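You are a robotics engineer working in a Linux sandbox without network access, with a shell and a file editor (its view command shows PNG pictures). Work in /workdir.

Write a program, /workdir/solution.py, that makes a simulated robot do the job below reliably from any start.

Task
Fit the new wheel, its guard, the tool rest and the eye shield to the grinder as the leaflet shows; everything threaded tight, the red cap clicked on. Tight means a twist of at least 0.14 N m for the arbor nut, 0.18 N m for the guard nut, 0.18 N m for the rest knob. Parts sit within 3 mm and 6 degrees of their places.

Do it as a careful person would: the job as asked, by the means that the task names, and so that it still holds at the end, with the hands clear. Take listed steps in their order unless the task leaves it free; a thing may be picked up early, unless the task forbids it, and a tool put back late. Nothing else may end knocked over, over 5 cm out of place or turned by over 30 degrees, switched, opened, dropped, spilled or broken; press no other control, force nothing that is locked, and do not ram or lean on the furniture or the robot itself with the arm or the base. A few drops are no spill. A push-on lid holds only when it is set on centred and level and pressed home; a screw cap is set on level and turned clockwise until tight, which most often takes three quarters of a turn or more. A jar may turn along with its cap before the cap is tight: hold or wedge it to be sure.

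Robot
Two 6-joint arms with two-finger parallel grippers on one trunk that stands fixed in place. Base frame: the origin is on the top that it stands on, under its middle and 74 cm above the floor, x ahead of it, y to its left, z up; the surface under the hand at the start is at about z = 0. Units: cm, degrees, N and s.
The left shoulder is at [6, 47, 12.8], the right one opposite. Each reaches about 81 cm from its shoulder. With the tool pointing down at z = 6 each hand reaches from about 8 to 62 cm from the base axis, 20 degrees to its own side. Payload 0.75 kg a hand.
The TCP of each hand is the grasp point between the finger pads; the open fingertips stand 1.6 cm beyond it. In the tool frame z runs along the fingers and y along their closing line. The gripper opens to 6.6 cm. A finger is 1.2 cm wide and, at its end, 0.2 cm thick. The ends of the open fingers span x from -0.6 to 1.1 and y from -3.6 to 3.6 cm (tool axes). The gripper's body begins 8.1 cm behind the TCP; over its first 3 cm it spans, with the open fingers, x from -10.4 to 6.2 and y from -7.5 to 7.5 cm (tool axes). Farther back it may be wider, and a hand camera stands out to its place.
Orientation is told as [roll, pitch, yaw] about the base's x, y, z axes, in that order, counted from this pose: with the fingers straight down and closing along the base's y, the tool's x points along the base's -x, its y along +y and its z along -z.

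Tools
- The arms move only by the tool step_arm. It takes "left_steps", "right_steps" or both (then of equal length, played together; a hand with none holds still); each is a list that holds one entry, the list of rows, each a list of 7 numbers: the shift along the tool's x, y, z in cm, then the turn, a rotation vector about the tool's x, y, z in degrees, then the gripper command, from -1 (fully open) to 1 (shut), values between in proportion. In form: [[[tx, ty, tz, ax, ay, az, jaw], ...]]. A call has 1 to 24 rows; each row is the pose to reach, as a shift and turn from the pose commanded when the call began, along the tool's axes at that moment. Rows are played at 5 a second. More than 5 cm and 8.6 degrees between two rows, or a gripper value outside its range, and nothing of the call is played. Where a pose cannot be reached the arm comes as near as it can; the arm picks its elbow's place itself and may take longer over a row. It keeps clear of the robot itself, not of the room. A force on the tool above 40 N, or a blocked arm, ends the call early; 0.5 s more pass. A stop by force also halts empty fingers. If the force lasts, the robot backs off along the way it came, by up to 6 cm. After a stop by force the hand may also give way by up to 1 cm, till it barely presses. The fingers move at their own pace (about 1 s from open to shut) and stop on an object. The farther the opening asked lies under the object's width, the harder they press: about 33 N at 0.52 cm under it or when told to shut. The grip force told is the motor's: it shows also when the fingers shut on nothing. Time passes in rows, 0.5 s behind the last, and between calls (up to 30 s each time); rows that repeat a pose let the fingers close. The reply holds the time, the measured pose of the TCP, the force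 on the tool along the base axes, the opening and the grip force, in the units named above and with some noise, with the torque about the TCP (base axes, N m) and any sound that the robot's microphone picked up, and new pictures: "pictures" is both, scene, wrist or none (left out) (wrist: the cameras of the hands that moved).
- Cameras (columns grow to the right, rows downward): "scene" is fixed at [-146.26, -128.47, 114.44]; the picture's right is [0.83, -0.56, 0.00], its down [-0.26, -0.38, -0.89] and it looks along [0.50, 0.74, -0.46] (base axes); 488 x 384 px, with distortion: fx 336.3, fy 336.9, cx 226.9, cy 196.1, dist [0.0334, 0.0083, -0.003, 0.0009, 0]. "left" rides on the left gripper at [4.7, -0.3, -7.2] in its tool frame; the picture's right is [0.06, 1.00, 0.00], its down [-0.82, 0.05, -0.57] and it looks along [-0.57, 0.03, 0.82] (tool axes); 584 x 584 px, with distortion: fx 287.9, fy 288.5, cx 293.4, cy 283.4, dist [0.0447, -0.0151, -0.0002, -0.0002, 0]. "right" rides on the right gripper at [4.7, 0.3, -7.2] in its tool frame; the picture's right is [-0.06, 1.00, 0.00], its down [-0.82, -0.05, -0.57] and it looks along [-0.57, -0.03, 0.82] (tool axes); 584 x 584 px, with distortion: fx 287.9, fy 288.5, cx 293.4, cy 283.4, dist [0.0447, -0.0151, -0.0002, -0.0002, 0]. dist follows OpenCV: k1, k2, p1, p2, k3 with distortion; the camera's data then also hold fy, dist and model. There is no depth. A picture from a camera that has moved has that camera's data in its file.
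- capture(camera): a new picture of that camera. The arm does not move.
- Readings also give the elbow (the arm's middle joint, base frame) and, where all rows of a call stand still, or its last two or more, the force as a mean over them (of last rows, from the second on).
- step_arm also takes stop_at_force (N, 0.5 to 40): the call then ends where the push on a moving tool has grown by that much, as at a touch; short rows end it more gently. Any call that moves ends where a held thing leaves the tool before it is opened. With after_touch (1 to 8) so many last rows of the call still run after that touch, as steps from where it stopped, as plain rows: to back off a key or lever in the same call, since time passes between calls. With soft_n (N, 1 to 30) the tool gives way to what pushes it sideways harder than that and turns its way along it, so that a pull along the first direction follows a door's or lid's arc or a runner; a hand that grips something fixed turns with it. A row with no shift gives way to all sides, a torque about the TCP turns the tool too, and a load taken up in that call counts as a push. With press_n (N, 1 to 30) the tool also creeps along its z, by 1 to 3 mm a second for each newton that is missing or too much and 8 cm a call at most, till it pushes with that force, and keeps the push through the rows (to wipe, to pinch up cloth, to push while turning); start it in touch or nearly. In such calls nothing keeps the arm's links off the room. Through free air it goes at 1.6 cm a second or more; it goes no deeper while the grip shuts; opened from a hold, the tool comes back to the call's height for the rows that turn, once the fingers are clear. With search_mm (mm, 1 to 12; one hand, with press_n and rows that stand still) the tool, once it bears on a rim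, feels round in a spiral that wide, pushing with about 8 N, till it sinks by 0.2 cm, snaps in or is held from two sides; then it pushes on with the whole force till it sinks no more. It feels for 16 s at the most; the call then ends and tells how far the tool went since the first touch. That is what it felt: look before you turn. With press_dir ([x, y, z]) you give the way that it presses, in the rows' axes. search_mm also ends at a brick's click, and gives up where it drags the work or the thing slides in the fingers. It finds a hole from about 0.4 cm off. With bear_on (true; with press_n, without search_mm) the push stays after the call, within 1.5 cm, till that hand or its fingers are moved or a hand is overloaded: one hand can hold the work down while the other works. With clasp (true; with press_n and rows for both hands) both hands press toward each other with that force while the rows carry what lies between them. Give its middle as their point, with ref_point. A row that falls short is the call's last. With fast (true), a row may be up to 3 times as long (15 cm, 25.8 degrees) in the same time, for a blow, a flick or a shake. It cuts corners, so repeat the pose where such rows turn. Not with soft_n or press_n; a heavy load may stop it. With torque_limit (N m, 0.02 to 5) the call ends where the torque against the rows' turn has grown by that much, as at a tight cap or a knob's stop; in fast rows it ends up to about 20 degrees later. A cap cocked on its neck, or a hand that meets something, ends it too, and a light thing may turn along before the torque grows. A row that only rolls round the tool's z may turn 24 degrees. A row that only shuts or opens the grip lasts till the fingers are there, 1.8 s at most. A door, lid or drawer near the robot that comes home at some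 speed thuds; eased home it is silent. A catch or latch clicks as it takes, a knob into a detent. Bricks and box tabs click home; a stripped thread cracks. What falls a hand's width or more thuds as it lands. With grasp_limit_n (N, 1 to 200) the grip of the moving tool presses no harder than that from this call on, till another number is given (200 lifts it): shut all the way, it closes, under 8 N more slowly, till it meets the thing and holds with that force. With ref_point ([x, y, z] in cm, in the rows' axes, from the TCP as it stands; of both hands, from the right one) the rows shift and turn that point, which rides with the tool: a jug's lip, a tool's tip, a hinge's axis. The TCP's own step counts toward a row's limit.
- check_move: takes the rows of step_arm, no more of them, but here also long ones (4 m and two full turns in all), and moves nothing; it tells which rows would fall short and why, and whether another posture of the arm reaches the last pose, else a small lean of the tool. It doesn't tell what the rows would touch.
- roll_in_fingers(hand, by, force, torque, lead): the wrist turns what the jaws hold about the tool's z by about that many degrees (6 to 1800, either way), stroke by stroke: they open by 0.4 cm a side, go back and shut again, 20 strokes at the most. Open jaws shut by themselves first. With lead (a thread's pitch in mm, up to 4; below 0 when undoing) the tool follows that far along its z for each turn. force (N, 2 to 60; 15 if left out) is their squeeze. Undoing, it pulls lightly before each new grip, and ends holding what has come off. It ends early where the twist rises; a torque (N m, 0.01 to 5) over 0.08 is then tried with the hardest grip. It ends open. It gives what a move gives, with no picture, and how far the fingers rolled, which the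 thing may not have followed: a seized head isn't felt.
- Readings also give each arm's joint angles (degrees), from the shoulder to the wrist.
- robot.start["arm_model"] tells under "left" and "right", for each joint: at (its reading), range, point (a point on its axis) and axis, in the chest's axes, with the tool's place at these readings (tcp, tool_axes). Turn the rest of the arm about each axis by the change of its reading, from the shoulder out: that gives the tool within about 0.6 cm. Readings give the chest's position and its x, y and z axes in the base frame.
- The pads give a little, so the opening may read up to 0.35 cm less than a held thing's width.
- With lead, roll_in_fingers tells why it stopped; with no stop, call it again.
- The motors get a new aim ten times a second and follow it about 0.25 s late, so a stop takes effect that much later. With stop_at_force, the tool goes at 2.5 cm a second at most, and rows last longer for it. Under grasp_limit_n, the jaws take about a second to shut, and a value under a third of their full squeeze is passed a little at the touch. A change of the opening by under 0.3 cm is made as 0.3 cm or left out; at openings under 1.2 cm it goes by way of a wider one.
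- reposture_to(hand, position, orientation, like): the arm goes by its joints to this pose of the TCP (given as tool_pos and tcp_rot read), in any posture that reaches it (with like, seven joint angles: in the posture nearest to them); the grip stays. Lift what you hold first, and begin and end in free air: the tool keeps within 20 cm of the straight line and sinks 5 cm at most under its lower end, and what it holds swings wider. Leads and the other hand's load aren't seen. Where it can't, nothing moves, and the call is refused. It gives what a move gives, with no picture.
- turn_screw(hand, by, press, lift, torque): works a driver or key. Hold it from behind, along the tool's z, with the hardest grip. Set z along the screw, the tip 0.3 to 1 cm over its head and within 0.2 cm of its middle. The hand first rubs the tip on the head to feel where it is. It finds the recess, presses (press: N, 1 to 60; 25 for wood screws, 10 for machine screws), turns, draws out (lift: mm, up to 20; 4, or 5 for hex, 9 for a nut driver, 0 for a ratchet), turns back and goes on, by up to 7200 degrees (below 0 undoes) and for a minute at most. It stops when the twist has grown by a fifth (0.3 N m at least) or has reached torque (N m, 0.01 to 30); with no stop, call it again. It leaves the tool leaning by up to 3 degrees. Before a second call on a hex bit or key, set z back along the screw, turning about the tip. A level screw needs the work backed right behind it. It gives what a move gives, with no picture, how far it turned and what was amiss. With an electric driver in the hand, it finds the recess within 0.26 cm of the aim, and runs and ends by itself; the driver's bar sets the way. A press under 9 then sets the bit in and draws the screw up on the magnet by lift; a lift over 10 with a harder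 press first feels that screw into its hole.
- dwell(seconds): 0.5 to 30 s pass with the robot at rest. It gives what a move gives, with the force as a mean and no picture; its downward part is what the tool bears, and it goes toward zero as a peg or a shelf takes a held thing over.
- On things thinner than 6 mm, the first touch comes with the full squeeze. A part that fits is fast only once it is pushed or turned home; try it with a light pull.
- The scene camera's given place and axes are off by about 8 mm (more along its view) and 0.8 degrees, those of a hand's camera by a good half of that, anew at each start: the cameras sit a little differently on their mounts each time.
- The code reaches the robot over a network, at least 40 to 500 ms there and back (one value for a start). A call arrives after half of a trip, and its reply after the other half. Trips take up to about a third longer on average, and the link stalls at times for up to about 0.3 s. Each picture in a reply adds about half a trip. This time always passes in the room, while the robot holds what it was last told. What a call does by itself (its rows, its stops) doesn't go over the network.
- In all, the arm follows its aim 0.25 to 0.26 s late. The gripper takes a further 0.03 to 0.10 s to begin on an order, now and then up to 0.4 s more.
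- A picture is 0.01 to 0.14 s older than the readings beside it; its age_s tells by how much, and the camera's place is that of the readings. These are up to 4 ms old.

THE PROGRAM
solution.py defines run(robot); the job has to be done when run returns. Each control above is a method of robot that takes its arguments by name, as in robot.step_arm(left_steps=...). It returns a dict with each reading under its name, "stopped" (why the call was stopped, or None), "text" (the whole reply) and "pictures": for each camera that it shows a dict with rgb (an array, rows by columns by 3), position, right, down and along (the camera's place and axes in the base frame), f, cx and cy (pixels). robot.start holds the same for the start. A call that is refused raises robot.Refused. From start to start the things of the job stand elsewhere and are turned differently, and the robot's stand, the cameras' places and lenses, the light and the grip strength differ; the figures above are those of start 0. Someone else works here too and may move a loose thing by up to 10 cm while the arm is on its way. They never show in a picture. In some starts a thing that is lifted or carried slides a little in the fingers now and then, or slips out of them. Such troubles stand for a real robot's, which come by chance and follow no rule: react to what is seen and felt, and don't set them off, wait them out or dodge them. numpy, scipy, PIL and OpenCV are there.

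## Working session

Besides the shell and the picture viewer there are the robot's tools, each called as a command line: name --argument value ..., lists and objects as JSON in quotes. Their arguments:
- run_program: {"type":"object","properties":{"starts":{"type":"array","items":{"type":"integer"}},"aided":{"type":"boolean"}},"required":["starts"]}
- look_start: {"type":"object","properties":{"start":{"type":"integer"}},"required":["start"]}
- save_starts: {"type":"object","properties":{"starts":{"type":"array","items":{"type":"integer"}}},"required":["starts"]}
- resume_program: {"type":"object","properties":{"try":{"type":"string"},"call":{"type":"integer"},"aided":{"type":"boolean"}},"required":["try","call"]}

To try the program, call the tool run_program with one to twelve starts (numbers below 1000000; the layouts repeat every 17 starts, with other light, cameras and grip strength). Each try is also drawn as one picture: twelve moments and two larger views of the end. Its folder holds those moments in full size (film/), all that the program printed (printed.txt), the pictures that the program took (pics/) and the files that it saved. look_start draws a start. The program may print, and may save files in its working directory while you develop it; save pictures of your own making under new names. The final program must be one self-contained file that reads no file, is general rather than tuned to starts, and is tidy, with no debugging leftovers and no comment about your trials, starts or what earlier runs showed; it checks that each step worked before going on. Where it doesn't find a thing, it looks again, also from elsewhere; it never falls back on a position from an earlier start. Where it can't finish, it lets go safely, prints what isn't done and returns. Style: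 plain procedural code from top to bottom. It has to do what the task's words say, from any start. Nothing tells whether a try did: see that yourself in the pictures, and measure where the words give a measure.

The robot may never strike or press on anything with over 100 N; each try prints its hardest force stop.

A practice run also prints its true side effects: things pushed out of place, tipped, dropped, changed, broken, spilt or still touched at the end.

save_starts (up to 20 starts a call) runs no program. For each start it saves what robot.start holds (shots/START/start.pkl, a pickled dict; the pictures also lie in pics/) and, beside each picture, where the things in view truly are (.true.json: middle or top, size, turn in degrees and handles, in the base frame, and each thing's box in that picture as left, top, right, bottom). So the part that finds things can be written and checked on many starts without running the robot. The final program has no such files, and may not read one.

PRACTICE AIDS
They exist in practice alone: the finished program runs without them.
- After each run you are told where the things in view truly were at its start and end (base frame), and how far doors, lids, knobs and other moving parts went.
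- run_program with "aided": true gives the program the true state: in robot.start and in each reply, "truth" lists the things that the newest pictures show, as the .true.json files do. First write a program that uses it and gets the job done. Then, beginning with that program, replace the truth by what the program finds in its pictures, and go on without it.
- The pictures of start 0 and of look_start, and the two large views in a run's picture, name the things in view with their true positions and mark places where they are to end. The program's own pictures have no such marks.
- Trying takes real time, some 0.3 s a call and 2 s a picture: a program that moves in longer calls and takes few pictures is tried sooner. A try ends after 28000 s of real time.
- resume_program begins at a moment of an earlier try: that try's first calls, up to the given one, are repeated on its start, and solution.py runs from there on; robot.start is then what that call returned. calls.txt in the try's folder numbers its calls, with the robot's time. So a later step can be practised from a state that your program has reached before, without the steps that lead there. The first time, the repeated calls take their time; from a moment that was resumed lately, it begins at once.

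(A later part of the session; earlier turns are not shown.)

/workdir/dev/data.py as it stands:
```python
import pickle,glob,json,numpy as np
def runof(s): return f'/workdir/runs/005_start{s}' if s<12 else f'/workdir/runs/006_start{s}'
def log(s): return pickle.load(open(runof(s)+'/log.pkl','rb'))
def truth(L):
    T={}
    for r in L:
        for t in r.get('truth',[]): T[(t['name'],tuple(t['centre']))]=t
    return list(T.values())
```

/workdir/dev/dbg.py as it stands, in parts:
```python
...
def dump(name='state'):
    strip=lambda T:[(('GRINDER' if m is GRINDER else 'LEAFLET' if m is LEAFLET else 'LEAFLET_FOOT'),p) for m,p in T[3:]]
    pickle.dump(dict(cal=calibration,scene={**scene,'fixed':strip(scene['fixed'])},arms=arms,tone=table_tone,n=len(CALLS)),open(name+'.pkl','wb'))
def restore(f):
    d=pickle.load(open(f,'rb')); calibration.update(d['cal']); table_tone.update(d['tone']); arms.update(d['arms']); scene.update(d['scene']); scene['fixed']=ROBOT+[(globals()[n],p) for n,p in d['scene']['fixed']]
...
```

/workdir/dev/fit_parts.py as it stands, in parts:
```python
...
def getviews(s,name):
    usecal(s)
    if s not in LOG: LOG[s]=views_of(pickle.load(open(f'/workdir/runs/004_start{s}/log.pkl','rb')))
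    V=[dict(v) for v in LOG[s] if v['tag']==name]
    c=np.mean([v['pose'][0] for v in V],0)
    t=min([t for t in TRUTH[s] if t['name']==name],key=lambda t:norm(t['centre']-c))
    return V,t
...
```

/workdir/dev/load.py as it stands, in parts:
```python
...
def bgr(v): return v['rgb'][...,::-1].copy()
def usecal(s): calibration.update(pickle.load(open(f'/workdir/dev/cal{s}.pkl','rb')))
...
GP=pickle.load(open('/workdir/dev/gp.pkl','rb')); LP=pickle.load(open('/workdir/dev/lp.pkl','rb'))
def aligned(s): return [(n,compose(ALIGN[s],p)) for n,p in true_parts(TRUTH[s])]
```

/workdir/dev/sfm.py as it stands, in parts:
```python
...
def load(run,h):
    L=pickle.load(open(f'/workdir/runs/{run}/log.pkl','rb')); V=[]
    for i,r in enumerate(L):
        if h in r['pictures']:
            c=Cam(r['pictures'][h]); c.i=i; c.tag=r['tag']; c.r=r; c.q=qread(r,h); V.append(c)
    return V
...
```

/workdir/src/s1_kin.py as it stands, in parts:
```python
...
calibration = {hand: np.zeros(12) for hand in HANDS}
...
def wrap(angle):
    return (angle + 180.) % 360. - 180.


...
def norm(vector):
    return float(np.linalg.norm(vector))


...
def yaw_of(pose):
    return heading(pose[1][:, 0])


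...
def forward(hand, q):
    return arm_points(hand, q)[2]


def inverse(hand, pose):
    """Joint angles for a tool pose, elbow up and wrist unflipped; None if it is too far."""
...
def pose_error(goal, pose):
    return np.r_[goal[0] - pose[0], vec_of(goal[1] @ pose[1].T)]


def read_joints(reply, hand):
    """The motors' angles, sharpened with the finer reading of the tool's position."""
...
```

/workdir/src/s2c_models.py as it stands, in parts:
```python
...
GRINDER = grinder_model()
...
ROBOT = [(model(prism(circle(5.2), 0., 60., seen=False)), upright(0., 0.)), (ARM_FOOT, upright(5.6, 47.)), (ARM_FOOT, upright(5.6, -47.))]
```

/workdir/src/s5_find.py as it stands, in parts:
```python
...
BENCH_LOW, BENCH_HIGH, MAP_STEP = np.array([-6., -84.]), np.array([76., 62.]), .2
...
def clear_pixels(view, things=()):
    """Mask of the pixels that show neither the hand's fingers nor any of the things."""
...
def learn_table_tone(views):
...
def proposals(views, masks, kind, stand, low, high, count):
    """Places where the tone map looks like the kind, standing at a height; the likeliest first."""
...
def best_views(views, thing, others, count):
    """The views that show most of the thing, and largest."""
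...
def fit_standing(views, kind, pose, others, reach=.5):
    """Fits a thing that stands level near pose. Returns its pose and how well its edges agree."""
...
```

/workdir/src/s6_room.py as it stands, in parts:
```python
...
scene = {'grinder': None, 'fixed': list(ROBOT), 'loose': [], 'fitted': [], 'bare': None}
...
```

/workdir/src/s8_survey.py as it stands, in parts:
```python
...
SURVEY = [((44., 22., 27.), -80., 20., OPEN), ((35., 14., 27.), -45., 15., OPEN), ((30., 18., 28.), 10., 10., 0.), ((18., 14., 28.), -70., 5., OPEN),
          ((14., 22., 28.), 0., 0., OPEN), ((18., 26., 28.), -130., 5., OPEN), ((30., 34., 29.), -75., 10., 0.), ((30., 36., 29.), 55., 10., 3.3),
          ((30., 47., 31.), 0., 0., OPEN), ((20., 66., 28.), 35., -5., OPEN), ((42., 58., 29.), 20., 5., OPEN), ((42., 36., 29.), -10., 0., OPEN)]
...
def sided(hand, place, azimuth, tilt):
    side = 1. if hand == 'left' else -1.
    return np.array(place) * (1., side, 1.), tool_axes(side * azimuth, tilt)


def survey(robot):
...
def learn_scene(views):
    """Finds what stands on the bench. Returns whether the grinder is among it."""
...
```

```bash
cd /workdir && cat src/s6b_move.py src/s7_plan.py src/s8_survey.py src/s9_handle.py
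```

```text
# ----------------------------------------------------------------------------- moving the arms

# How far a joint trails its command through friction, whichever way it goes.
PLAY = np.array([.22, .65, .32, .22, .2, .12])


def sag(hand, q):
    """What has to be added to the joints' command to bear the arm's weight."""
    tool = forward(hand, q)
    reach = norm((tool[0] - 8 * tool[1][:, 2] - SHOULDER[hand])[:2])
    return np.array([0., .55 - .036 * reach, -.15, 0., 0., 0.])


def note(reply):
    for hand in HANDS:
        if hand + '_joint angles' in reply:
            arms[hand].update(q=read_joints(reply, hand), opening=float(reply[hand + '_gripper_width']))
    return reply


def joints(hand):
    return arms[hand]['q'] + calibration[hand][:6]


def tool_pose(hand):
    return forward(hand, joints(hand))


def held_pose(hand):
    return compose(tool_pose(hand), arms[hand]['hold'])


def play(robot, commands, **options):
    """Sends each hand's commanded poses as rows, in as many calls as that takes."""
    length = max(len(poses) for poses in commands.values())
    for first in range(0, length, 24):
        steps = {}
        for hand, poses in commands.items():
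            poses, (origin, axes) = (poses + poses[-1:] * length)[:length][first:first + 24], arms[hand]['command']
            jaw = min(1., max(-1., 1 - 2 * arms[hand]['asked'] / OPEN))
            steps[hand + '_steps'] = [[[*map(float, (pose[0] - origin) @ axes), *map(float, vec_of(axes.T @ pose[1])), jaw] for pose in poses]]
            arms[hand]['command'] = poses[-1]
        last = first + 24 >= length
        reply = note(robot.step_arm(**steps, **{key: value for key, value in options.items() if last or key != 'pictures'}))
        if reply['stopped']:
            for hand in commands:
                arms[hand]['command'] = forward(hand, arms[hand]['q'])
            break
    return reply


def commands_for(hand, path, trust=.6):
    """Commanded poses that take the soft joints along a path of true joint angles."""
    q = arms[hand]['q']
    lag = inverse(hand, arms[hand]['command']) - q - sag(hand, q)
    slack = np.clip(lag, -PLAY, PLAY)
    rest, commands = np.clip(lag - slack, -trust, trust), [arms[hand]['command']]
    for goal in np.array(path) - calibration[hand][:6]:
        slack, q = np.clip(slack + 2.5 * (goal - q), -PLAY, PLAY), goal
        pose = forward(hand, q + sag(hand, q) + slack + rest)
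        step = pose_error(pose, commands[-1])
        count = math.ceil(max(norm(step[:3]) / 4.7, norm(step[3:]) / 8.3, 1e-6))
        commands += [moved(pose, -step * (count - 1 - i) / count) for i in range(count)]
    return commands[1:]


def paced(hand, corners):
    """Joint angles, one a row, through the corners of a route; slow at its two ends."""
    dense = np.vstack([np.linspace(a, b, math.ceil(np.abs(b - a).max() / 2) + 2)[1:] for a, b in zip(corners, corners[1:])] )
    dense = np.vstack([corners[0], dense])
    steps = np.array([pose_error(forward(hand, b), forward(hand, a)) for a, b in zip(dense, dense[1:])])
    run = np.r_[0, np.cumsum(np.maximum(np.linalg.norm(steps[:, :3], axis=1) / 3.8, np.linalg.norm(steps[:, 3:], axis=1) / 7.8) + 1e-6)]
    count = math.ceil(run[-1] + 2.2)
    pace = np.minimum(1., np.minimum(np.arange(count) + 1.2, count - np.arange(count) - .5) / 2.5)
    return [np.array([np.interp(at, run, column) for column in dense.T]) for at in np.cumsum(pace) / pace.sum() * run[-1]]


def travel(robot, hand, pose, obstacles, **options):
    """Takes the tool to a pose by a clear route. Returns the reply, or None where there is no route."""
    goal = inverse(hand, pose)
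    corners = None if goal is None else route(hand, joints(hand), goal, obstacles + arm_things(other(hand)))
    return corners and play(robot, {hand: commands_for(hand, paced(hand, corners), 0.)}, **options)


def line_of(hand, start, poses, speed):
    path = []
    for pose in poses:
        step = pose_error(pose, start)
        count = math.ceil(max(norm(step[:3]) / speed, norm(step[3:]) / 7., 1e-6))
        path += [inverse(hand, moved(start, step * (i + 1) / count)) for i in range(count)]
        start = pose
    return [q for q in path if q is not None] or [joints(hand)]


def glide(robot, hand, poses, speed=1., trust=.6, **options):
    """Takes the tool through poses in straight lines, at so many cm a row."""
    return play(robot, {hand: commands_for(hand, line_of(hand, tool_pose(hand), poses, speed), trust)}, **options)


def set_jaws(robot, hand, opening, **options):
    arms[hand]['asked'] = opening
    return play(robot, {hand: [arms[hand]['command']]}, **options)


def settle_command(robot, hand):
    """Makes the command known exactly again; only in free air."""
    q = arms[hand]['q']
    pose = forward(hand, q + sag(hand, q))
    angles = Rotation.from_matrix(pose[1] @ TOOL_DOWN.T).as_euler('xyz', degrees=True)
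    note(robot.reposture_to(hand=hand, position=pose[0].tolist(), orientation=angles.tolist()))
    arms[hand]['command'] = pose


def look(robot, hand, reply=None):
    """The hand's view, from the reply where that holds one, else from a new picture."""
    pictures = reply['pictures'] if reply and hand in (reply.get('pictures') or {}) else robot.capture(camera=hand)['pictures']
    return make_view(hand, arms[hand]['q'], arms[hand]['opening'], pictures[hand])


# ----------------------------------------------------------------------------- the job and how its parts are held

SHAFT = (0., 0.)
# In the leaflet's order: the kind, where it goes in the grinder's frame, and the height at which it first meets a pin.
STEPS = [('bearing', SHAFT, 12., SHAFT_TIP), ('guard back', SHAFT, PLATE, STUD_TIP), ('collar', SHAFT, 13.1, SHAFT_TIP),
         ('flange', SHAFT, 14.1, SHAFT_TIP), ('bush', SHAFT, 14.9, SHAFT_TIP), ('wheel', SHAFT, 14.9, SHAFT_TIP),
         ('flange', SHAFT, 16.5, SHAFT_TIP), ('arbor nut', SHAFT, 17.3, SHAFT_TIP), *[('sleeve', stud, 12.9, STUD_TIP) for stud in STUDS],
         ('hood', SHAFT, 12.9, STUD_TIP), *[('guard nut', stud, 17.7, STUD_TIP) for stud in STUDS],
         ('tool rest', REST_SCREW, PLATE, 14.1), ('knob', REST_SCREW, 13.3, 14.1), ('spark guard', POST, PLATE, POST_TIP),
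         ('eye shield', POST, 13.4, POST_TIP), ('cap', POST, 18.2, POST_TIP)]
# A grip: its middle, the direction of the faces gripped (None: round), their distance, and how low the fingers go.
GRIPS = {'bearing': [(0., 0., None, 3.5, .25)], 'guard back': [(0., 0., None, 4.75, .42)], 'collar': [(0., 0., None, 2.5, .2)],
         'flange': [(0., 0., None, 4.4, .1)], 'bush': [(0., 0., None, 2.5, .45)], 'wheel': [(0., 3.7, 0., 5.1, .85)],
         'arbor nut': [(0., 0., None, 3., .2)], 'sleeve': [(0., 0., None, 1.3, 2.8)], 'hood': [(0., 0., None, 4.4, 4.95)],
         'guard nut': [(0., 0., None, 2.58, .5)], 'tool rest': [(.7, 3.985, 0., .47, 3.4)], 'knob': [(0., 0., 45., 2.5, 1.2)],
         'spark guard': [(1.75, -1.75, -45., .28, 2.5)], 'eye shield': [(.15, 0., 0., 1.7, 3.3), (0., .15, 90., 1.7, 3.3), (-2.1, -1.76, 40., .3, 3.)],
         'cap': [(0., 0., None, 1.7, .3)]}
TILTS = (0., 10., 20., 30., 40., 50., -10., -20., -30.)
TURN_STEP, BACK_OFF, EASE = 12., 6., .3
grasp_lists = {}


def seat_of(step):
    return compose(scene['grinder'], upright(*step[1], step[2]))


def turns_of(kind):
    repeats = LOOKS[kind][1]
    return np.arange(0., 360., 360. / repeats if repeats else TURN_STEP)


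def grasp_pose(grip, azimuth, tilt):
    """The tool's pose in the part's frame."""
    axes = tool_axes(azimuth, tilt)
    return np.array([grip[0], grip[1], grip[4] + .52 * abs(math.sin(math.radians(tilt)))]) - axes @ FINGERTIP, axes


def grasps_of(kind):
    """All ways to hold a kind in which the hand stays clear of the part itself."""
    if kind not in grasp_lists:
        grasp_lists[kind] = []
        for rank, grip in enumerate(GRIPS[kind]):
            azimuths = (grip[2], grip[2] + 180.) if grip[2] is not None else np.arange(0., 360., TURN_STEP) if LOOKS[kind][1] else (0.,)
            for azimuth, tilt in ((azimuth, tilt) for azimuth in azimuths for tilt in TILTS):
                pose = grasp_pose(grip, azimuth, tilt)
                balls = hand_balls(min(OPEN, grip[3] + 1.))
                balls[:, 3] *= balls[:, 2] < 0
                if clearance(balls, [shifted(pose, 20 * UP)], [(SHAPES[kind], upright(0., 0., 20.))])[0] > -.03:
                    cost = (max(0., abs(tilt) - 10) / 22) ** 2 + .5 * (tilt < 0) + 1.5 * (rank > 1)
                    grasp_lists[kind].append({'pose': pose, 'width': grip[3], 'tilt': tilt, 'cost': cost})
    return grasp_lists[kind]


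def backed(pose, by):
    return shifted(pose, -by * pose[1][:, 2])


def pick_path(tool):
    return [tool, backed(tool, 1.), backed(tool, 2.5), backed(tool, BACK_OFF)]


def lift_path(tool, pose):
    lifted = shifted(tool, (2.2 if .5 < pose[0][2] < 2 else .8) * UP)
    return [lifted, backed(lifted, 2.), backed(lifted, BACK_OFF - 1.)]


def place_path(tool, rise):
    return [shifted(tool, height * UP) for height in (0., rise / 3, 2 * rise / 3, rise)] + [backed(tool, 2.), backed(tool, BACK_OFF)]


def rated(hand, kind, pose, grasps, path_of, gaps, obstacles, carried=None):
    """For each grasp its best turn on a part at pose: (cost, the part's pose so turned, opening)."""
    best = [(math.inf, None, None)] * len(grasps)
    for width in {grasp['width'] for grasp in grasps}:
        options = []
        for index, grasp in enumerate(grasps):
            for turn in turns_of(kind) if grasp['width'] == width else ():
                stand = pose[0], pose[1] @ rot_z(turn)
                path = path_of(compose(stand, grasp['pose']))
                cost = strain(hand, path[0])
                cost = cost if cost == math.inf else max(cost, *(strain(hand, tool) for tool in path[3:]))
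                if cost < math.inf:
                    options.append((index, stand, path, cost))
        for gap in gaps if options else ():
            opening = min(OPEN, width + 2 * gap)
            rooms = clearance(hand_balls(opening), [tool for option in options for tool in option[2]], obstacles).reshape(len(options), -1).min(1)
            for (index, stand, path, cost), crowded in zip(options, crowding(rooms)):
                cost = cost + crowded + 3 * (gaps[0] - gap)
                if cost < best[index][0] and (carried is None or carried(grasps[index], path[0])):
                    best[index] = cost, stand, opening
    return best


def picks(hand, kind, pose, obstacles):
    def carried(grasp, tool):
        return clearance(part_balls(kind, invert(grasp['pose'])), lift_path(tool, pose)[1:], obstacles).min() > .1

    return rated(hand, kind, pose, grasps_of(kind), pick_path, (.9, .45), obstacles, carried)


def release_pose(step):
    """Where the part is let go: at its seat, or as far down as the fingers can follow it."""
    return shifted(seat_of(step), {'bearing': .4, 'wheel': 1.}.get(step[0], 0.) * UP)


def placings(hand, step, grasps, obstacles):
    rise = max(step[3] + 2., 19.6) - release_pose(step)[0][2]
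    return rated(hand, step[0], release_pose(step), grasps, lambda tool: place_path(tool, rise), (EASE,), obstacles)


def best_pair(kind, takes, gives):
    """The cheapest grasp that serves at both ends: (cost, grasp, the take, the give)."""
    return min(((grasp['cost'] + take[0] + give[0], grasp, take, give) for grasp, take, give in zip(grasps_of(kind), takes, gives)), key=lambda entry: entry[0])


# ----------------------------------------------------------------------------- looking the bench over

# Poses of the left hand (place, azimuth, tilt) and its opening; the right hand mirrors them half a round later.
SURVEY = [((44., 22., 27.), -80., 20., OPEN), ((35., 14., 27.), -45., 15., OPEN), ((30., 18., 28.), 10., 10., 0.), ((18., 14., 28.), -70., 5., OPEN),
          ((14., 22., 28.), 0., 0., OPEN), ((18., 26., 28.), -130., 5., OPEN), ((30., 34., 29.), -75., 10., 0.), ((30., 36., 29.), 55., 10., 3.3),
          ((30., 47., 31.), 0., 0., OPEN), ((20., 66., 28.), 35., -5., OPEN), ((42., 58., 29.), 20., 5., OPEN), ((42., 36., 29.), -10., 0., OPEN)]
PARKED = (24., 44., 31.), -10., 0.
WANTED = [step[0] for step in STEPS] + ['peg board']


def sided(hand, place, azimuth, tilt):
    side = 1. if hand == 'left' else -1.
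    return np.array(place) * (1., side, 1.), tool_axes(side * azimuth, tilt)


def survey(robot):
    views = []
    for index in range(len(SURVEY)):
        commands = {}
        for hand, stop in (('left', SURVEY[index]), ('right', SURVEY[index - 6])):
            arms[hand]['asked'] = stop[3]
            commands[hand] = commands_for(hand, paced(hand, [joints(hand), inverse(hand, sided(hand, *stop[:3]))]), 0.)
            commands[hand] += commands[hand][-1:]
        reply = play(robot, commands, pictures='wrist')
        views += [look(robot, hand, reply) for hand in HANDS]
    return views


def find_grinder(views):
    masks, found = [clear_pixels(view, ROBOT) for view in views], [(.38, None)]
    for pose in proposals(views, masks, 'grinder', 0., BENCH_LOW, BENCH_HIGH, 4):
        near = best_views(views, (GRINDER, pose), [], 6)
        found.append(fit_standing(near, 'grinder', pose, [])[::-1])
    return max(found, key=lambda entry: entry[0])[1]


def learn_scene(views):
    """Finds what stands on the bench. Returns whether the grinder is among it."""
    learn_table_tone(views)
    scene['grinder'] = find_grinder(views)
    if scene['grinder'] is None:
        return False
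    scene['fixed'] = ROBOT + [(GRINDER, scene['grinder'])]
    board = find_leaflet(views, [clear_pixels(view, things()) for view in views], things())
    if board is not None:
        scene['fixed'] += [(LEAFLET, board), (LEAFLET_FOOT, upright(*board[0][:2], 0., yaw_of(board)))]
    scene['loose'] = find_parts(views, WANTED, things())
    return True


def park(robot, hand):
    pose = sided(hand, *PARKED)
    if not arms[hand]['part']:
        arms[hand]['asked'] = OPEN
    return norm(tool_pose(hand)[0] - pose[0]) < 4 or travel(robot, hand, pose, things()) is not None


# ----------------------------------------------------------------------------- picking up

def pick_up(robot, hand, part, grasp, stand, opening):
    """Looks at the part from close by, grips it and lifts it. Returns whether it is held."""
    arm, kind = arms[hand], part['kind']
    arm['asked'] = OPEN
    reply = travel(robot, hand, backed(compose(stand, grasp['pose']), BACK_OFF), things(), pictures='wrist')
    if not reply:
        return False
    pose, agreement = fit_standing([look(robot, hand, reply)], kind, stand, things(part), .8)
    part.update(pose=pose, score=agreement)
    tool = compose(pose, grasp['pose'])
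    arm['asked'] = opening
    for back, speed in ((2.5, 1.), (1.1, .5), (.35, .3), (0., .2)):
        glide(robot, hand, [backed(tool, back)], speed)
    set_jaws(robot, hand, 0.)
    hold = compose(invert(tool_pose(hand)), pose)
    arm.update(part=part, hold=shifted(hold, (0., (invert(grasp['pose'])[0] - hold[0])[1], 0.)), grasp=grasp)
    scene['loose'] = [loose for loose in scene['loose'] if loose is not part]
    glide(robot, hand, lift_path(tool_pose(hand), pose), .6)
    return abs(arm['opening'] - grasp['width'] + .12) < .4


# ----------------------------------------------------------------------------- watching the work

def watch_pose(hand, target, worker_poses, part_thing):
    """Where the free hand sees best what the other one does at the target."""
    worker = other(hand)
    bodies = [arm_things(worker, inverse(worker, pose)) for pose in worker_poses]
    shape, (origin, axes) = part_thing
    rim = origin + shape['edges'][::len(shape['edges']) // 40, :3] @ axes.T
    points = np.vstack([rim[~hidden_by([part_thing], rim + (0, 0, .03), rim.mean(0) + 30 * UP)][:30], np.linspace(target - .6 * UP, target + UP, 12)])
    first_sight = (target - compose(worker_poses[0], camera_mount(worker, calibration[worker]))[0])[:2]
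    mount, options = camera_mount(hand, calibration[hand]), []
    for azimuth, tilt, distance in ((a, t, d) for a in np.arange(-180., 180., 15.) for t in (15., 30., 42.) for d in (15., 18., 22., 27., 34.)):
        axes = tool_axes(azimuth, tilt)
        eye = target - distance * axes @ mount[1][:, 2]
        pose = eye - axes @ mount[0], axes
        cost = strain(hand, pose) / 3 + (distance / 16) ** 2 + 2 * math.cos(math.radians(azimuth - heading(first_sight))) ** 2 + .3 * (tilt < 20)
        if cost < math.inf:
            options.append((cost, pose, eye))
    best = math.inf, None
    for cost, pose, eye in sorted(options, key=lambda option: option[0]):
        if cost < best[0]:
            cost += 3 * hidden_by(bodies[0][:1] + assembly(), points + .04 * UP, eye).mean()
            if cost < best[0] and clearance(hand_balls(OPEN, 3), [pose], things() + sum(bodies, []))[0] > 2.:
                best = cost, pose
    return best[1]


def anchor(view, others):
    """Sets the view's pose right against the grinder and what is fitted to it."""
    top = shifted(scene['grinder'], 15. * UP)
    pose, _ = search(sights_of([view], assembly(), others, 6.), top, step_grid((.3, .1), (.3, .1), (.3, .1)))
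    view['pose'] = compose(compose(top, invert(pose)), view['pose'])
    pose, agreement, _ = refine(sights_of([view], assembly(), others), top, [.15, .15, .15, .25, .25, .25], (2.5, 1.5))
    view['pose'] = compose(compose(top, invert(pose)), view['pose'])
    view['tool'] = compose(view['pose'], invert(camera_mount(view['hand'], calibration[view['hand']])))
    return agreement


def measure_held(robot, hand, reply=None):
    """Fits the held part in both hands' views and corrects its hold by that. Returns how well its edges agree."""
    arm, shape = arms[hand], SHAPES[arms[hand]['part']['kind']]
    views = [look(robot, hand, reply), look(robot, other(hand), reply)]
    pose, body = held_pose(hand), arm_things(hand)[0]
    anchor(views[0], [(shape, pose)])
    anchor(views[1], [(shape, pose), body])

    def sights(pose):
        return sights_of(views[:1], [(shape, pose)], assembly()) + sights_of(views[1:], [(shape, pose)], assembly() + [body])

    prior = pose
    pose, _ = search(sights(pose), pose, step_grid((.5, .1), (.5, .1), (.4, .1)))
    for reaches in ((4., 2.5), (2., 1.5)):
        pose, agreement, _ = refine(sights(pose), pose, [.3, .3, .3, 3., 3., 2. * (LOOKS[arm['part']['kind']][1] > 0)], reaches, prior)
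    arm['hold'] = compose(invert(tool_pose(hand)), pose)
    return agreement, views
```

```bash
cd /workdir && cat dev/load.py dev/dbg.py dev/e3.py; ls runs runs/010_start0 runs/010_start0/pics
```

```text
import sys,glob,pickle,time
sys.path.insert(0,'/workdir/dev')
for _f in sorted(glob.glob('/workdir/src/s*.py')): exec(compile(open(_f).read(),_f,'exec'))
np.set_printoptions(precision=2,suppress=True,linewidth=200)
from data import log as loadlog, runof
from mont import mont
TRUTH=pickle.load(open('/workdir/dev/truth.pkl','rb'))
def views_of(L,tags=None):
    V=[]; last=None
    for i,r in enumerate(L):
        if 'left_joint angles' in r: last=r
        for h in HANDS:
            if h in r['pictures'] and (tags is None or r['tag'] in tags):
                v=make_view(h,read_joints(last,h),float(last[h+'_gripper_width']),r['pictures'][h]); v['tag']=r['tag']; v['i']=i; V.append(v)
    return V
def bgr(v): return v['rgb'][...,::-1].copy()
def usecal(s): calibration.update(pickle.load(open(f'/workdir/dev/cal{s}.pkl','rb')))
def zoom(v,box,k,gamma=.6,grid=20,draw=None):
    im=bgr(v) if isinstance(v,dict) else v
    x0,y0,x1,y1=[int(b) for b in box]
    im=cv2.warpAffine(im,np.float32([[k,0,-x0*k+(k-1)/2],[0,k,-y0*k+(k-1)/2]]),(int((x1-x0)*k),int((y1-y0)*k)),flags=cv2.INTER_CUBIC)
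    im=(255*(im/255.)**gamma).astype(np.uint8)
    f=lambda p:(np.asarray(p,float)-[x0,y0])*k+(k-1)/2
    if grid:
        for x in range(-(-x0//grid)*grid,x1,grid):
            for y in range(-(-y0//grid)*grid,y1,grid): cv2.circle(im,tuple(int(round(c)) for c in f((x,y))),1,(0,255,0),-1)
            cv2.putText(im,str(x),(int(f((x,0))[0])-12,10),0,.35,(0,255,0),1)
        for y in range(-(-y0//grid)*grid,y1,grid): cv2.putText(im,str(y),(0,int(f((0,y))[1])+4),0,.35,(0,255,0),1)
    for pts,col in draw or []:
        for p in f(np.reshape(pts,(-1,2))):
            if 0<=p[0]<im.shape[1]-1 and 0<=p[1]<im.shape[0]-1: cv2.circle(im,(int(p[0]*16),int(p[1]*16)),10,col,-1,cv2.LINE_AA,4)
    return im
def tri(obs):
    A=np.zeros((3,3)); b=np.zeros(3)
    for v,uv in obs:
        d=v['pose'][1]@local_rays(v,[uv])[0]; d/=norm(d); P=np.eye(3)-np.outer(d,d); A+=P; b+=P@v['pose'][0]
    X=np.linalg.solve(A,b); return X,np.array([norm(project(v,X)-uv) for v,uv in obs]).round(1)
def overlay(v,things,box=None,k=2,others=(),gamma=.7,grid=0,spacing=3,size=None):
    p,t=visible_edges(v,things,others,spacing); px=project(v,p)
    if box is None:
        if not len(px): px=np.array([[292.,292]])
        c=(px.min(0)+px.max(0))/2; r=(px.max(0)-px.min(0)).max()/2*1.15+6; box=(c[0]-r,c[1]-r,c[0]+r,c[1]+r)
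    if size: k=size/(int(box[2])-int(box[0]))
    im=zoom(v,box,k,gamma,grid,[(px,(0,255,0))])
    return im
def parfit(build,p0,views,free=None,viewspread=None,iters=(3,2,1.5,1.5,1.5),sd=.15,others=()):
    """build(p)->things; fits dict p (keys in free) with optional per-view camera corrections"""
    p=dict(p0); keys=list(free or p)
    def allpts(p): 
        T=build(p); return np.vstack([o+m['edges'][:,:3]@R.T for m,(o,R) in T]),T
    from scipy.spatial import cKDTree
    for reach in iters:
        P,T=allpts(p); D=[]
        for k in keys:
            for e in (1e-5,-1e-5,1e-7):
                Q,_=allpts({**p,k:p[k]+e})
                if Q.shape==P.shape: D.append((Q-P)/e); break
            else: D.append(np.zeros_like(P)); print('topology',k)
        D=np.stack(D,-1); tree=cKDTree(P); n=len(keys); N=n+6*len(views); rows=[]
        for i,v in enumerate(views):
            pts,tg=visible_edges(v,T,others,2.5)
            if not len(pts): continue
            px,nr=edge_normals(v,pts,tg); S=np.einsum('ni,nik->nk',nr,pixel_slopes(v,pts,v['pose'][0])); J=np.zeros((len(pts),N))
            J[:,:n]=np.einsum('ni,nik->nk',S[:,:3],D[tree.query(pts)[1]]); J[:,n+6*i:n+6*i+6]=-S
            rows.append((J,*edge_peaks(v,px,nr,reach+1)))
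        J,O,W=[np.vstack(c) for c in zip(*rows)]
        pri=np.r_[[sd*(20 if k.startswith(('yaw','a_')) else 1) for k in keys],np.tile(viewspread if viewspread is not None else [1e-4]*6,len(views))]
        so=np.r_[np.zeros(n),np.concatenate([pose_error(v['pose'],v.setdefault('pose0',v['pose'])) for v in views])]; x=np.zeros(N)
        for blur in np.maximum(np.array([.6,.6,.45,.45,.35,.35])*reach,.6):
            m=O-(J@x)[:,None]; sh=W*np.exp(-.5*(m/blur)**2); ag=sh.max(1).mean(); sh/=sh.sum(1,keepdims=True)+.25
            A=J.T@(J*sh.sum(1)[:,None])/(2*blur)**2+np.diag(1/pri**2); x+=np.linalg.solve(A,J.T@(sh*m).sum(1)/(2*blur)**2-(so+x)/pri**2)
        for i,k in enumerate(keys): p[k]+=x[i]
        for i,v in enumerate(views): v['pose']=moved(v['pose'],x[n+6*i:n+6*i+6])
    s=np.sqrt(np.diag(np.linalg.inv(A)))
    print('agree',round(ag,3),' '.join(f'{k}={p[k]:.2f}'+(f'(?{s[i]:.2f})' if s[i]>.04 and not k.startswith(('yaw','a_')) else '') for i,k in enumerate(keys)))
    return p
NAME={'guard back':'guard back','shaft collar':'collar','wheel flange':'flange','wheel bush':'bush','new grinding wheel':'wheel','guard sleeve':'sleeve','guard hood':'hood','tool rest':'tool rest','spark guard':'spark guard','eye shield':'eye shield','arbor nut':'arbor nut','guard nut':'guard nut','peg board':'peg board','post cap':'cap','rest knob':'knob','motor bearing':'bearing','wheel block':'block'}
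def true_parts(T):
    out=[]
    for t in T:
        n=NAME.get(t['name'])
        if n:
            m=SHAPES[n]; R=rot_z(t['yaw']+90); c=(m['low']+m['high'])/2
            out.append((n,(np.array([*(np.array(t['centre'])-R@c)[:2],t['foot_top_z'][0]]),R)))
    return out
import os
ALIGN=pickle.load(open('/workdir/dev/align.pkl','rb')) if os.path.exists('/workdir/dev/align.pkl') else {}
GP=pickle.load(open('/workdir/dev/gp.pkl','rb')); LP=pickle.load(open('/workdir/dev/lp.pkl','rb'))
def aligned(s): return [(n,compose(ALIGN[s],p)) for n,p in true_parts(TRUTH[s])]


import pickle,time,os
np.set_printoptions(precision=2,suppress=True,linewidth=200)
OUT=open('out.txt','w'); CALLS=[]; T0=time.time()
def say(*a): print(len(CALLS),*a,file=OUT,flush=True)
class Spy:
    def __init__(s,r): s.r=r; s.start=r.start; s.Refused=r.Refused; s.last=r.start
    def __getattr__(s,n):
        f=getattr(s.r,n)
        def g(**k):
            r=f(**k); CALLS.append((n,{a:b for a,b in k.items() if not a.endswith('_steps')},[h for h in HANDS if h+'_steps' in k],{h:arms[h]['command'] for h in HANDS},{a:b for a,b in r.items() if a not in('pictures','text')}))
            if 'time' in r and n!='capture': s.last=r
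            odd={a:r[a] for a in r if not a.startswith(('left_','right_','chest')) and 'joints allow' not in a and a not in('text','truth','pictures','time','stops so far') and r[a] is not None}
            if odd and n!='capture': say('  !',n,odd)
            return r
        return g
def dump(name='state'):
    strip=lambda T:[(('GRINDER' if m is GRINDER else 'LEAFLET' if m is LEAFLET else 'LEAFLET_FOOT'),p) for m,p in T[3:]]
    pickle.dump(dict(cal=calibration,scene={**scene,'fixed':strip(scene['fixed'])},arms=arms,tone=table_tone,n=len(CALLS)),open(name+'.pkl','wb'))
def restore(f):
    d=pickle.load(open(f,'rb')); calibration.update(d['cal']); table_tone.update(d['tone']); arms.update(d['arms']); scene.update(d['scene']); scene['fixed']=ROBOT+[(globals()[n],p) for n,p in d['scene']['fixed']]
def savecalls(): pickle.dump(CALLS,open('calls.pkl','wb'))
def shot(name,view,T,others=(),k=1.5):
    im=cv2.resize(view['rgb'][...,::-1],None,fx=k,fy=k,interpolation=cv2.INTER_CUBIC); im=(255*(im/255.)**.75).astype(np.uint8)
    for t,col in T:
        for p in (project(view,visible_edges(view,t,[x for u,_ in T if u is not t for x in u]+list(others))[0])+.5)*k-.5: cv2.circle(im,(int(p[0]*16),int(p[1]*16)),8,col,-1,cv2.LINE_AA,4)
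    cv2.imwrite(name+'.jpg',im[::-1,::-1],[1,88])
def keepviews(name,views,**k): pickle.dump(dict(views=views,**k),open(name+'.pkl','wb'))
def run(robot):
    robot=Spy(robot); note(robot.start)
    for h in HANDS: settle_command(robot,h)
    V=survey(robot); say('cal',calibrate(V),time.time()-T0); say(learn_scene(V),time.time()-T0)
    say([(p['kind'],round(p['score'],2)) for p in scene['loose']])
    for h in HANDS: say(park(robot,h))
    dump(); say('parked'); keepviews('survey',V)
    savecalls()
runs:
002_start1
003_start0
004_start0
004_start1
004_start2
005_start0
005_start1
005_start10
005_start11
005_start2
005_start3
005_start4
005_start5
005_start6
005_start7
005_start8
005_start9
006_start12
006_start13
006_start14
006_start15
006_start16
007_start0
007_start5
008_start0
009_start0
010_start0
010_start1

runs/010_start0:
calls.pkl
calls.txt
film
film.png
out.txt
pics
printed.txt
solution.py
state.pkl
survey.pkl

runs/010_start0/pics:
000_left.json
000_left.png
000_right.json
000_right.png
000_scene.json
000_scene.png
003_left.json
003_left.png
003_right.json
003_right.png
005_left.json
005_left.png
005_right.json
005_right.png
007_left.json
007_left.png
007_right.json
007_right.png
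008_left.json
008_left.png
008_right.json
008_right.png
010_left.json
010_left.png
010_right.json
010_right.png
011_left.json
011_left.png
011_right.json
011_right.png
013_left.json
013_left.png
013_right.json
013_right.png
014_left.json
014_left.png
014_right.json
014_right.png
016_left.json
016_left.png
016_right.json
016_right.png
017_left.json
017_left.png
017_right.json
017_right.png
019_left.json
019_left.png
019_right.json
019_right.png
020_left.json
020_left.png
020_right.json
020_right.png
```

```bash
cd /workdir && cat > /tmp/a1.py <<'E'
exec(open('/workdir/dev/load.py').read())
d=pickle.load(open('runs/010_start0/state.pkl','rb')); V=pickle.load(open('runs/010_start0/survey.pkl','rb'))['views']
calibration.update(d['cal']); print(calibration); usecal(0); print(calibration); calibration.update(d['cal'])
learn_table_tone(V); print(table_tone)
masks=[clear_pixels(v,ROBOT) for v in V]
print(GP[0])
for pose in proposals(V,masks,'grinder',0.,BENCH_LOW,BENCH_HIGH,6):
    near=best_views(V,(GRINDER,pose),[],6)
    p,a=fit_standing(near,'grinder',pose,[]); print(pose[0],yaw_of(pose),p[0],yaw_of(p),a,len(near))
ims=[cv2.resize(bgr(v)[::-1,::-1],(292,292)) for v in V]
cv2.imwrite('/tmp/m.png',np.vstack([np.hstack(ims[i:i+6]) for i in range(0,24,6)]))
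E
rm -f /tmp/m.png; python /tmp/a1.py
```

```text
{'left': array([ 0.31, -0.07,  0.24, -0.5 ,  1.98,  2.02,  0.16,  0.1 ,  0.17, -0.33,  0.16,  0.13]), 'right': array([-0.97, -0.41,  0.57,  2.71,  1.84,  0.7 ,  0.12, -0.29, -0.78, -0.33,  0.4 , -0.37])}
{'left': array([ 0.28, -0.18,  0.4 , -0.47,  1.93,  1.99,  0.16,  0.11,  0.17, -0.35,  0.14,  0.12]), 'right': array([-0.97, -0.4 ,  0.5 ,  2.72,  1.88,  0.69,  0.11, -0.28, -0.77, -0.31,  0.4 , -0.37])}
{'left': array([0.38, 0.03], dtype=float32), 'right': array([0.4 , 0.02], dtype=float32)}
(array([39.57, -1.87, -0.  ]), array([[ 1., -0., -0.],
       [ 0.,  1., -0.],
       [ 0.,  0.,  1.]]))
[-0.6 34.6  0. ] -50.00000000000001 [-0.59 34.5  -0.  ] -56.7071542578977 0.18372566520563186 2
[ -0.6 -34.4   0. ] 59.99999999999999 [ -1.09 -33.93   0.  ] 52.656454899483926 0.23885357402596946 2
[ -0.2 -35.2   0. ] -50.00000000000001 [ -0.51 -35.12  -0.  ] -49.67170810190608 0.22672909862578197 2
[ 0.4 35.6  0. ] 50.0 [-0.11 35.43  0.  ] 53.11817736257342 0.17991391924317462 2
[-0.4 33.4  0. ] -69.99999999999999 [-0.5  33.77  0.  ] -69.92225550201603 0.16785398875162946 2
[39.4 -2.   0. ] 0.0 [39.61 -1.88 -0.  ] 0.1578232191438883 0.5754254675676433 6
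```

View /tmp/m.png

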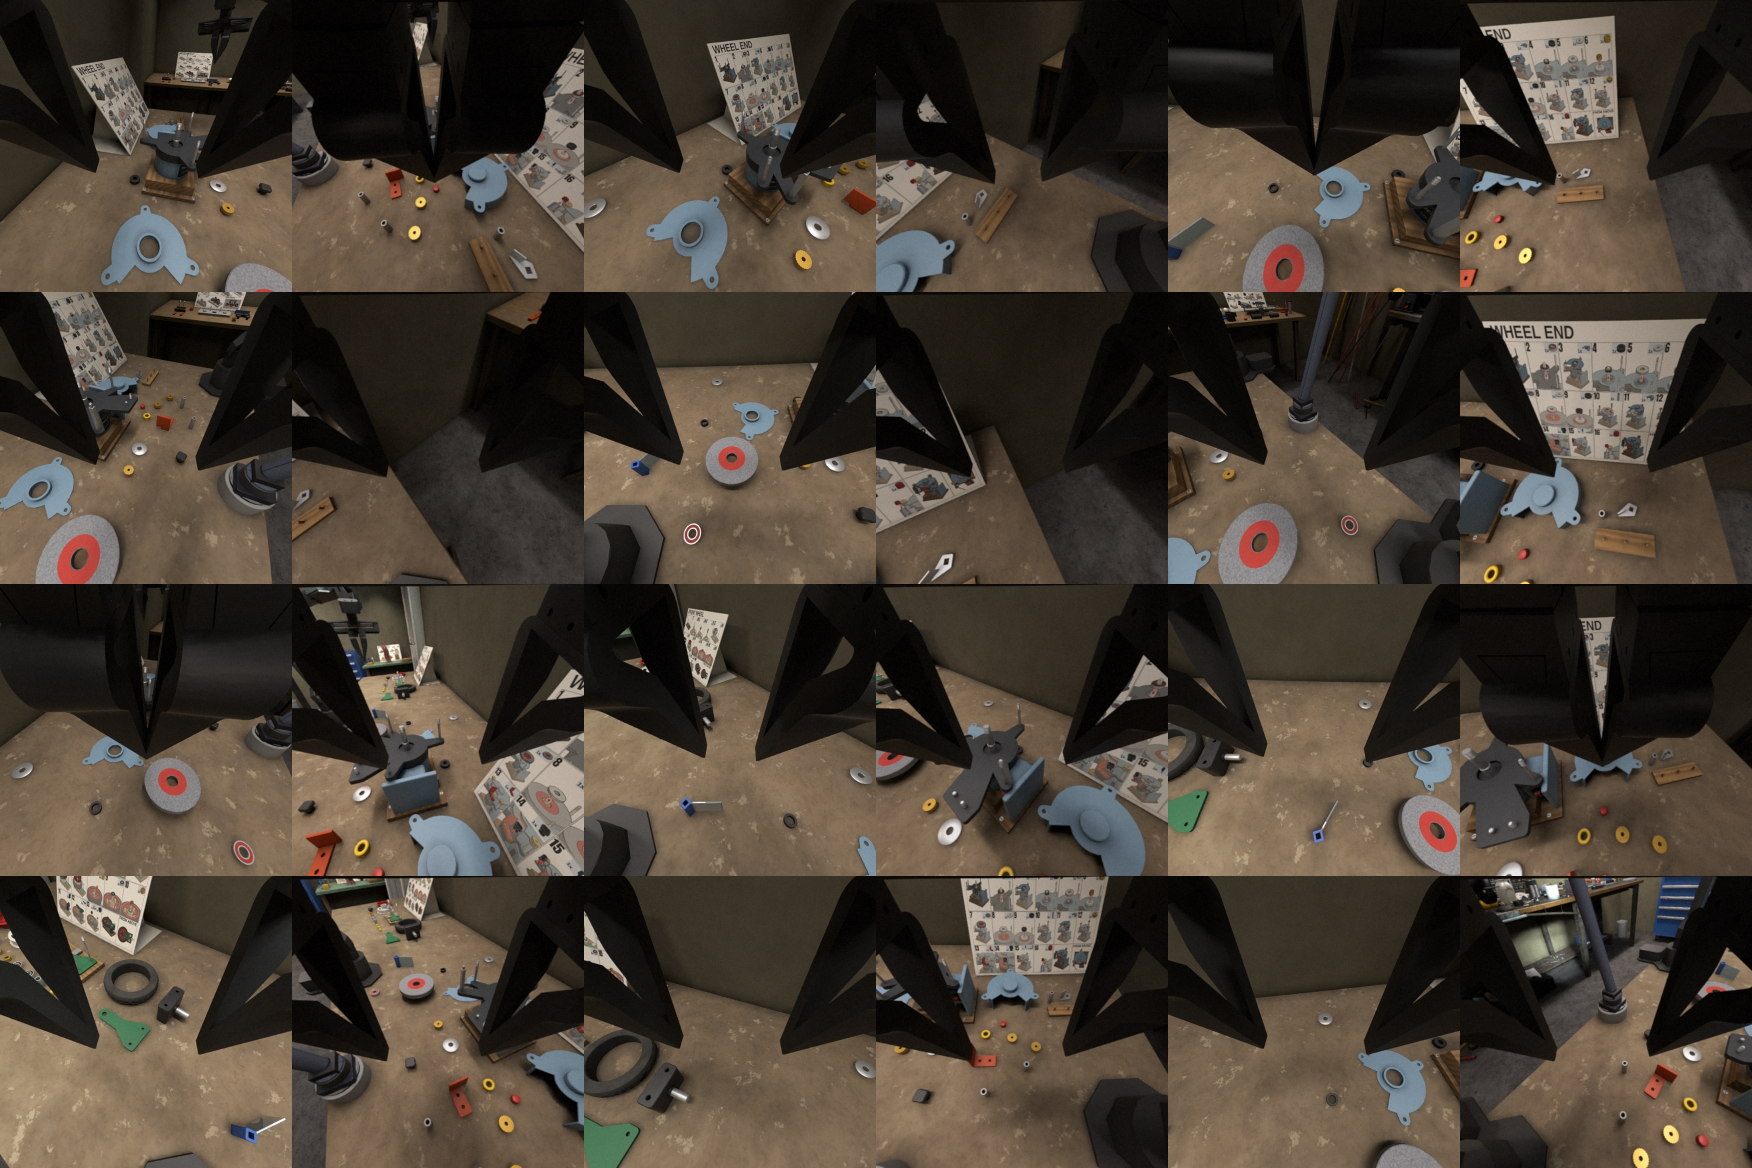

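```bash
cd /workdir && sed -i "s/for pose in proposals(views, masks, 'grinder', 0., BENCH_LOW, BENCH_HIGH, 4):/for pose in proposals(views, masks, 'grinder', 0., BENCH_LOW + (20., 0.), BENCH_HIGH, 8):/" src/s8_survey.py && cat > /tmp/a2.py <<'E'
exec(open('/workdir/dev/load.py').read())
for s in (0,1):
  C=pickle.load(open(f'runs/010_start{s}/calls.pkl','rb'))
  for i,c in enumerate(C[2:14]):
    for hand,stop in (('left', SURVEY[i]), ('right', SURVEY[i - 6])):
        g=inverse(hand,sided(hand,*stop[:3])); q=read_joints(c[4],hand)
        if s==0: print(i,hand[0],q-g,pose_error(forward(hand,q),forward(hand,g))[:3], c[4]['time'])
E
python /tmp/a2.py; cat runs/010_start0/calls.txt | head -20
```

```text
0 l [-0.03 -0.25  0.43 -0.1   0.03 -0.  ] [-0.19  0.03 -0.05] 5.9
0 r [ 0.02  0.3   0.11 -0.19 -0.    0.29] [ 0.08 -0.03 -0.21] 5.9
1 l [-0.03  0.43  0.16  0.    0.16  0.16] [-0.01 -0.02 -0.44] 11.3
1 r [ 0.    0.15  0.35  0.04 -0.05 -0.35] [-0.03 -0.   -0.25] 11.3
2 l [-0.12  0.68 -0.    0.11  0.23  0.3 ] [ 0.02 -0.11 -0.44] 15.0
2 r [-0.18  0.37  0.17  0.21  0.15  0.19] [ 0.03 -0.   -0.24] 15.0
3 l [ 0.    0.49  0.19 -0.21 -0.12  0.01] [-0.03 -0.14 -0.4 ] 19.2
3 r [-0.15  0.28  0.07 -0.05  0.21  0.08] [-0.07 -0.03 -0.14] 19.2
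4 l [ 0.14  0.35  0.18  0.11 -0.16  0.53] [ 0.13 -0.06 -0.25] 23.3
4 r [ 0.05 -0.07  0.51  0.19 -0.09  0.19] [-0.08  0.13 -0.23] 23.3
5 l [ 0.12  0.32  0.14 -0.16 -0.04  0.05] [ 0.03 -0.06 -0.2 ] 28.7
5 r [ 0.04 -0.03  0.24  0.22 -0.06  0.  ] [-0.07  0.08 -0.1 ] 28.7
6 l [ 0.05  0.34  0.3  -0.12 -0.16  0.03] [ 0.07 -0.05 -0.31] 32.7
6 r [ 0.02 -0.25  0.29  0.12 -0.18 -0.07] [-0.09  0.01  0.05] 32.7
7 l [-0.31  0.25  0.24  0.09  0.16  0.05] [-0.08 -0.08 -0.24] 38.2
7 r [ 0.21  0.55  0.32 -0.3   0.02  0.04] [-0.01  0.07 -0.62] 38.2
8 l [ 0.05  0.47  0.31  0.03 -0.06 -0.11] [ 0.1   0.03 -0.35] 41.8
8 r [ 0.03  0.42  0.33  0.1  -0.05 -0.59] [-0.02  0.07 -0.46] 41.8
9 l [ 0.14  0.35  0.12  0.14 -0.07  0.12] [-0.03  0.13 -0.2 ] 46.0
9 r [-0.13  0.31  0.45  0.2  -0.29 -0.12] [ 0.03  0.06 -0.43] 46.0
10 l [ 0.06 -0.12  0.27 -0.27  0.26 -0.01] [-0.17 -0.1  -0.08] 50.1
10 r [ 0.24  0.39  0.06 -0.13 -0.1  -0.26] [-0.03  0.13 -0.21] 50.1
11 l [ 0.08 -0.08  0.05 -0.01  0.26 -0.04] [-0.11  0.09  0.03] 55.5
11 r [-0.    0.42 -0.01  0.04 -0.03  0.15] [ 0.06  0.11 -0.17] 55.5
1 1.0 s reposture_to
2 2.1 s reposture_to
3 5.9 s step_arm
4 11.3 s step_arm
5 15.0 s step_arm
6 19.2 s step_arm
7 23.3 s step_arm
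8 28.7 s step_arm
9 32.7 s step_arm
10 38.2 s step_arm
11 41.8 s step_arm
12 46.0 s step_arm
13 50.1 s step_arm
14 55.5 s step_arm
15 81.8 s step_arm
16 86.3 s step_arm
```

```bash
cd /workdir && python - <<'E'
import re
s=open('src/s6b_move.py').read()
s=s.replace("np.array([0., .55 - .036 * reach, -.15, 0., 0., 0.])","np.array([0., .3 - .036 * reach, -.35, 0., 0., 0.])")
open('src/s6b_move.py','w').write(s)
E
cat > dev/mkstate.py <<'E'
exec(open('/workdir/dev/load.py').read())
r=sys.argv[1]; os.chdir('/workdir/runs/'+r)
src=open('/workdir/dev/dbg.py').read().replace("OUT=open('out.txt','w')","OUT=sys.stdout"); exec(src)
restore('state.pkl'); V=pickle.load(open('survey.pkl','rb'))['views']; scene['fixed']=list(ROBOT); scene['loose']=[]
t=time.time(); print(learn_scene(V),time.time()-t); dump()
s=int(r.split('start')[1]); T=aligned(s%17)
for p in scene['loose']:
    d=min((norm((p['pose'][0]-q[0])),wrap(yaw_of(p['pose'])-yaw_of(q))) for n,q in T if n==p['kind'])
    print(p['kind'],p['pose'][0],round(p['score'],2),np.array(d))
print(scene['grinder'][0],yaw_of(scene['grinder']))
E
python dev/mkstate.py 010_start0; cat /tmp/t5.py
```

```text
True 52.646233797073364
guard back [42.42 17.21 -0.  ] 0.76 [0.09 0.31]
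hood [ 42.3  -21.96  -0.  ] 0.73 [0.06 0.07]
wheel [25.22 23.47  3.  ] 0.63 [ 0.16 37.12]
block [25.22 23.47  0.  ] 0.63 [ 0.16 37.12]
collar [39.89 32.45  0.  ] 0.83 [  0.08 -75.88]
bearing [10.37 31.14 -0.  ] 0.79 [  0.22 -75.88]
sleeve [ 13.77 -16.03  -0.  ] 0.78 [ 0.03 57.12]
sleeve [ 40.21 -34.49   0.  ] 0.77 [   0.02 -149.88]
peg board [ 36.   -39.38  -0.  ] 0.76 [ 0.02 -0.03]
arbor nut [49.28  1.29  0.  ] 0.75 [ 0.13 78.12]
guard nut [ 24.11 -28.08  -0.  ] 0.75 [  0.02 170.12]
sleeve [ 18.73 -25.03  -0.  ] 0.74 [  0.03 -63.88]
guard nut [25.62  5.54 -0.  ] 0.73 [ 0.15 20.12]
tool rest [ 21.29 -16.24  -0.  ] 0.72 [0.06 0.37]
spark guard [ 42.15 -40.73  -0.  ] 0.7 [ 0.1  -0.12]
guard nut [ 27.01 -21.95  -0.  ] 0.7 [  0.04 114.12]
flange [25.9 -2.  -0. ] 0.69 [ 0.12 26.12]
eye shield [23.57 45.91 -0.  ] 0.69 [0.14 0.72]
flange [61.51 29.75 -0.  ] 0.69 [ 0.04 43.12]
cap [ 31.91 -19.43  -0.  ] 0.63 [ 0.07 65.12]
knob [14.28 -2.81 -0.  ] 0.56 [  0.12 -11.1 ]
bush [ 28.47 -14.88  -0.  ] 0.54 [  0.08 159.12]
[39.61 -1.88 -0.  ] 0.1578232191438883
exec(open('/workdir/dev/load.py').read())
for k in GRIPS: print(k,len(grasps_of(k)),sorted({g['tilt'] for g in grasps_of(k)}),end='; ') if sys.argv[1]=='0' else None
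print()
for s in map(int,sys.argv[1:]):
    t=time.time()
    scene.update(grinder=GP[s],fixed=ROBOT+[(GRINDER,GP[s]),(LEAFLET,LP[s])],loose=[{'kind':n,'pose':p} for n,p in aligned(s)],fitted=[]); o=[]
    for step in STEPS:
        kind=step[0]; R=[]
        G={h:placings(h,step,grasps_of(kind),things()) for h in HANDS}
        for part in [p for p in scene['loose'] if p['kind']==kind]:
            for h in HANDS:
                T=picks(h,kind,part['pose'],things(part)); R.append((*best_pair(kind,T,G[h]),h,part,min(t[0] for t in T)))
        if R:
            b=min(R,key=lambda r:r[0]); scene['loose']=[p for p in scene['loose'] if p is not b[5]]
            o.append(f"{kind[:2]+kind[-1]}:{b[4][0]}{b[1]['tilt']:.0f}/{b[0]:.1f}" if b[0]<6 else f"[{kind} {b[0]:.1f} pick {min(r[6] for r in R):.1f} place {min(g[0] for h in HANDS for g in G[h]):.1f}]")
        scene['fitted'].append({'kind':kind,'pose':seat_of(step)})
    print(s,round(time.time()-t),*o,flush=True)
```

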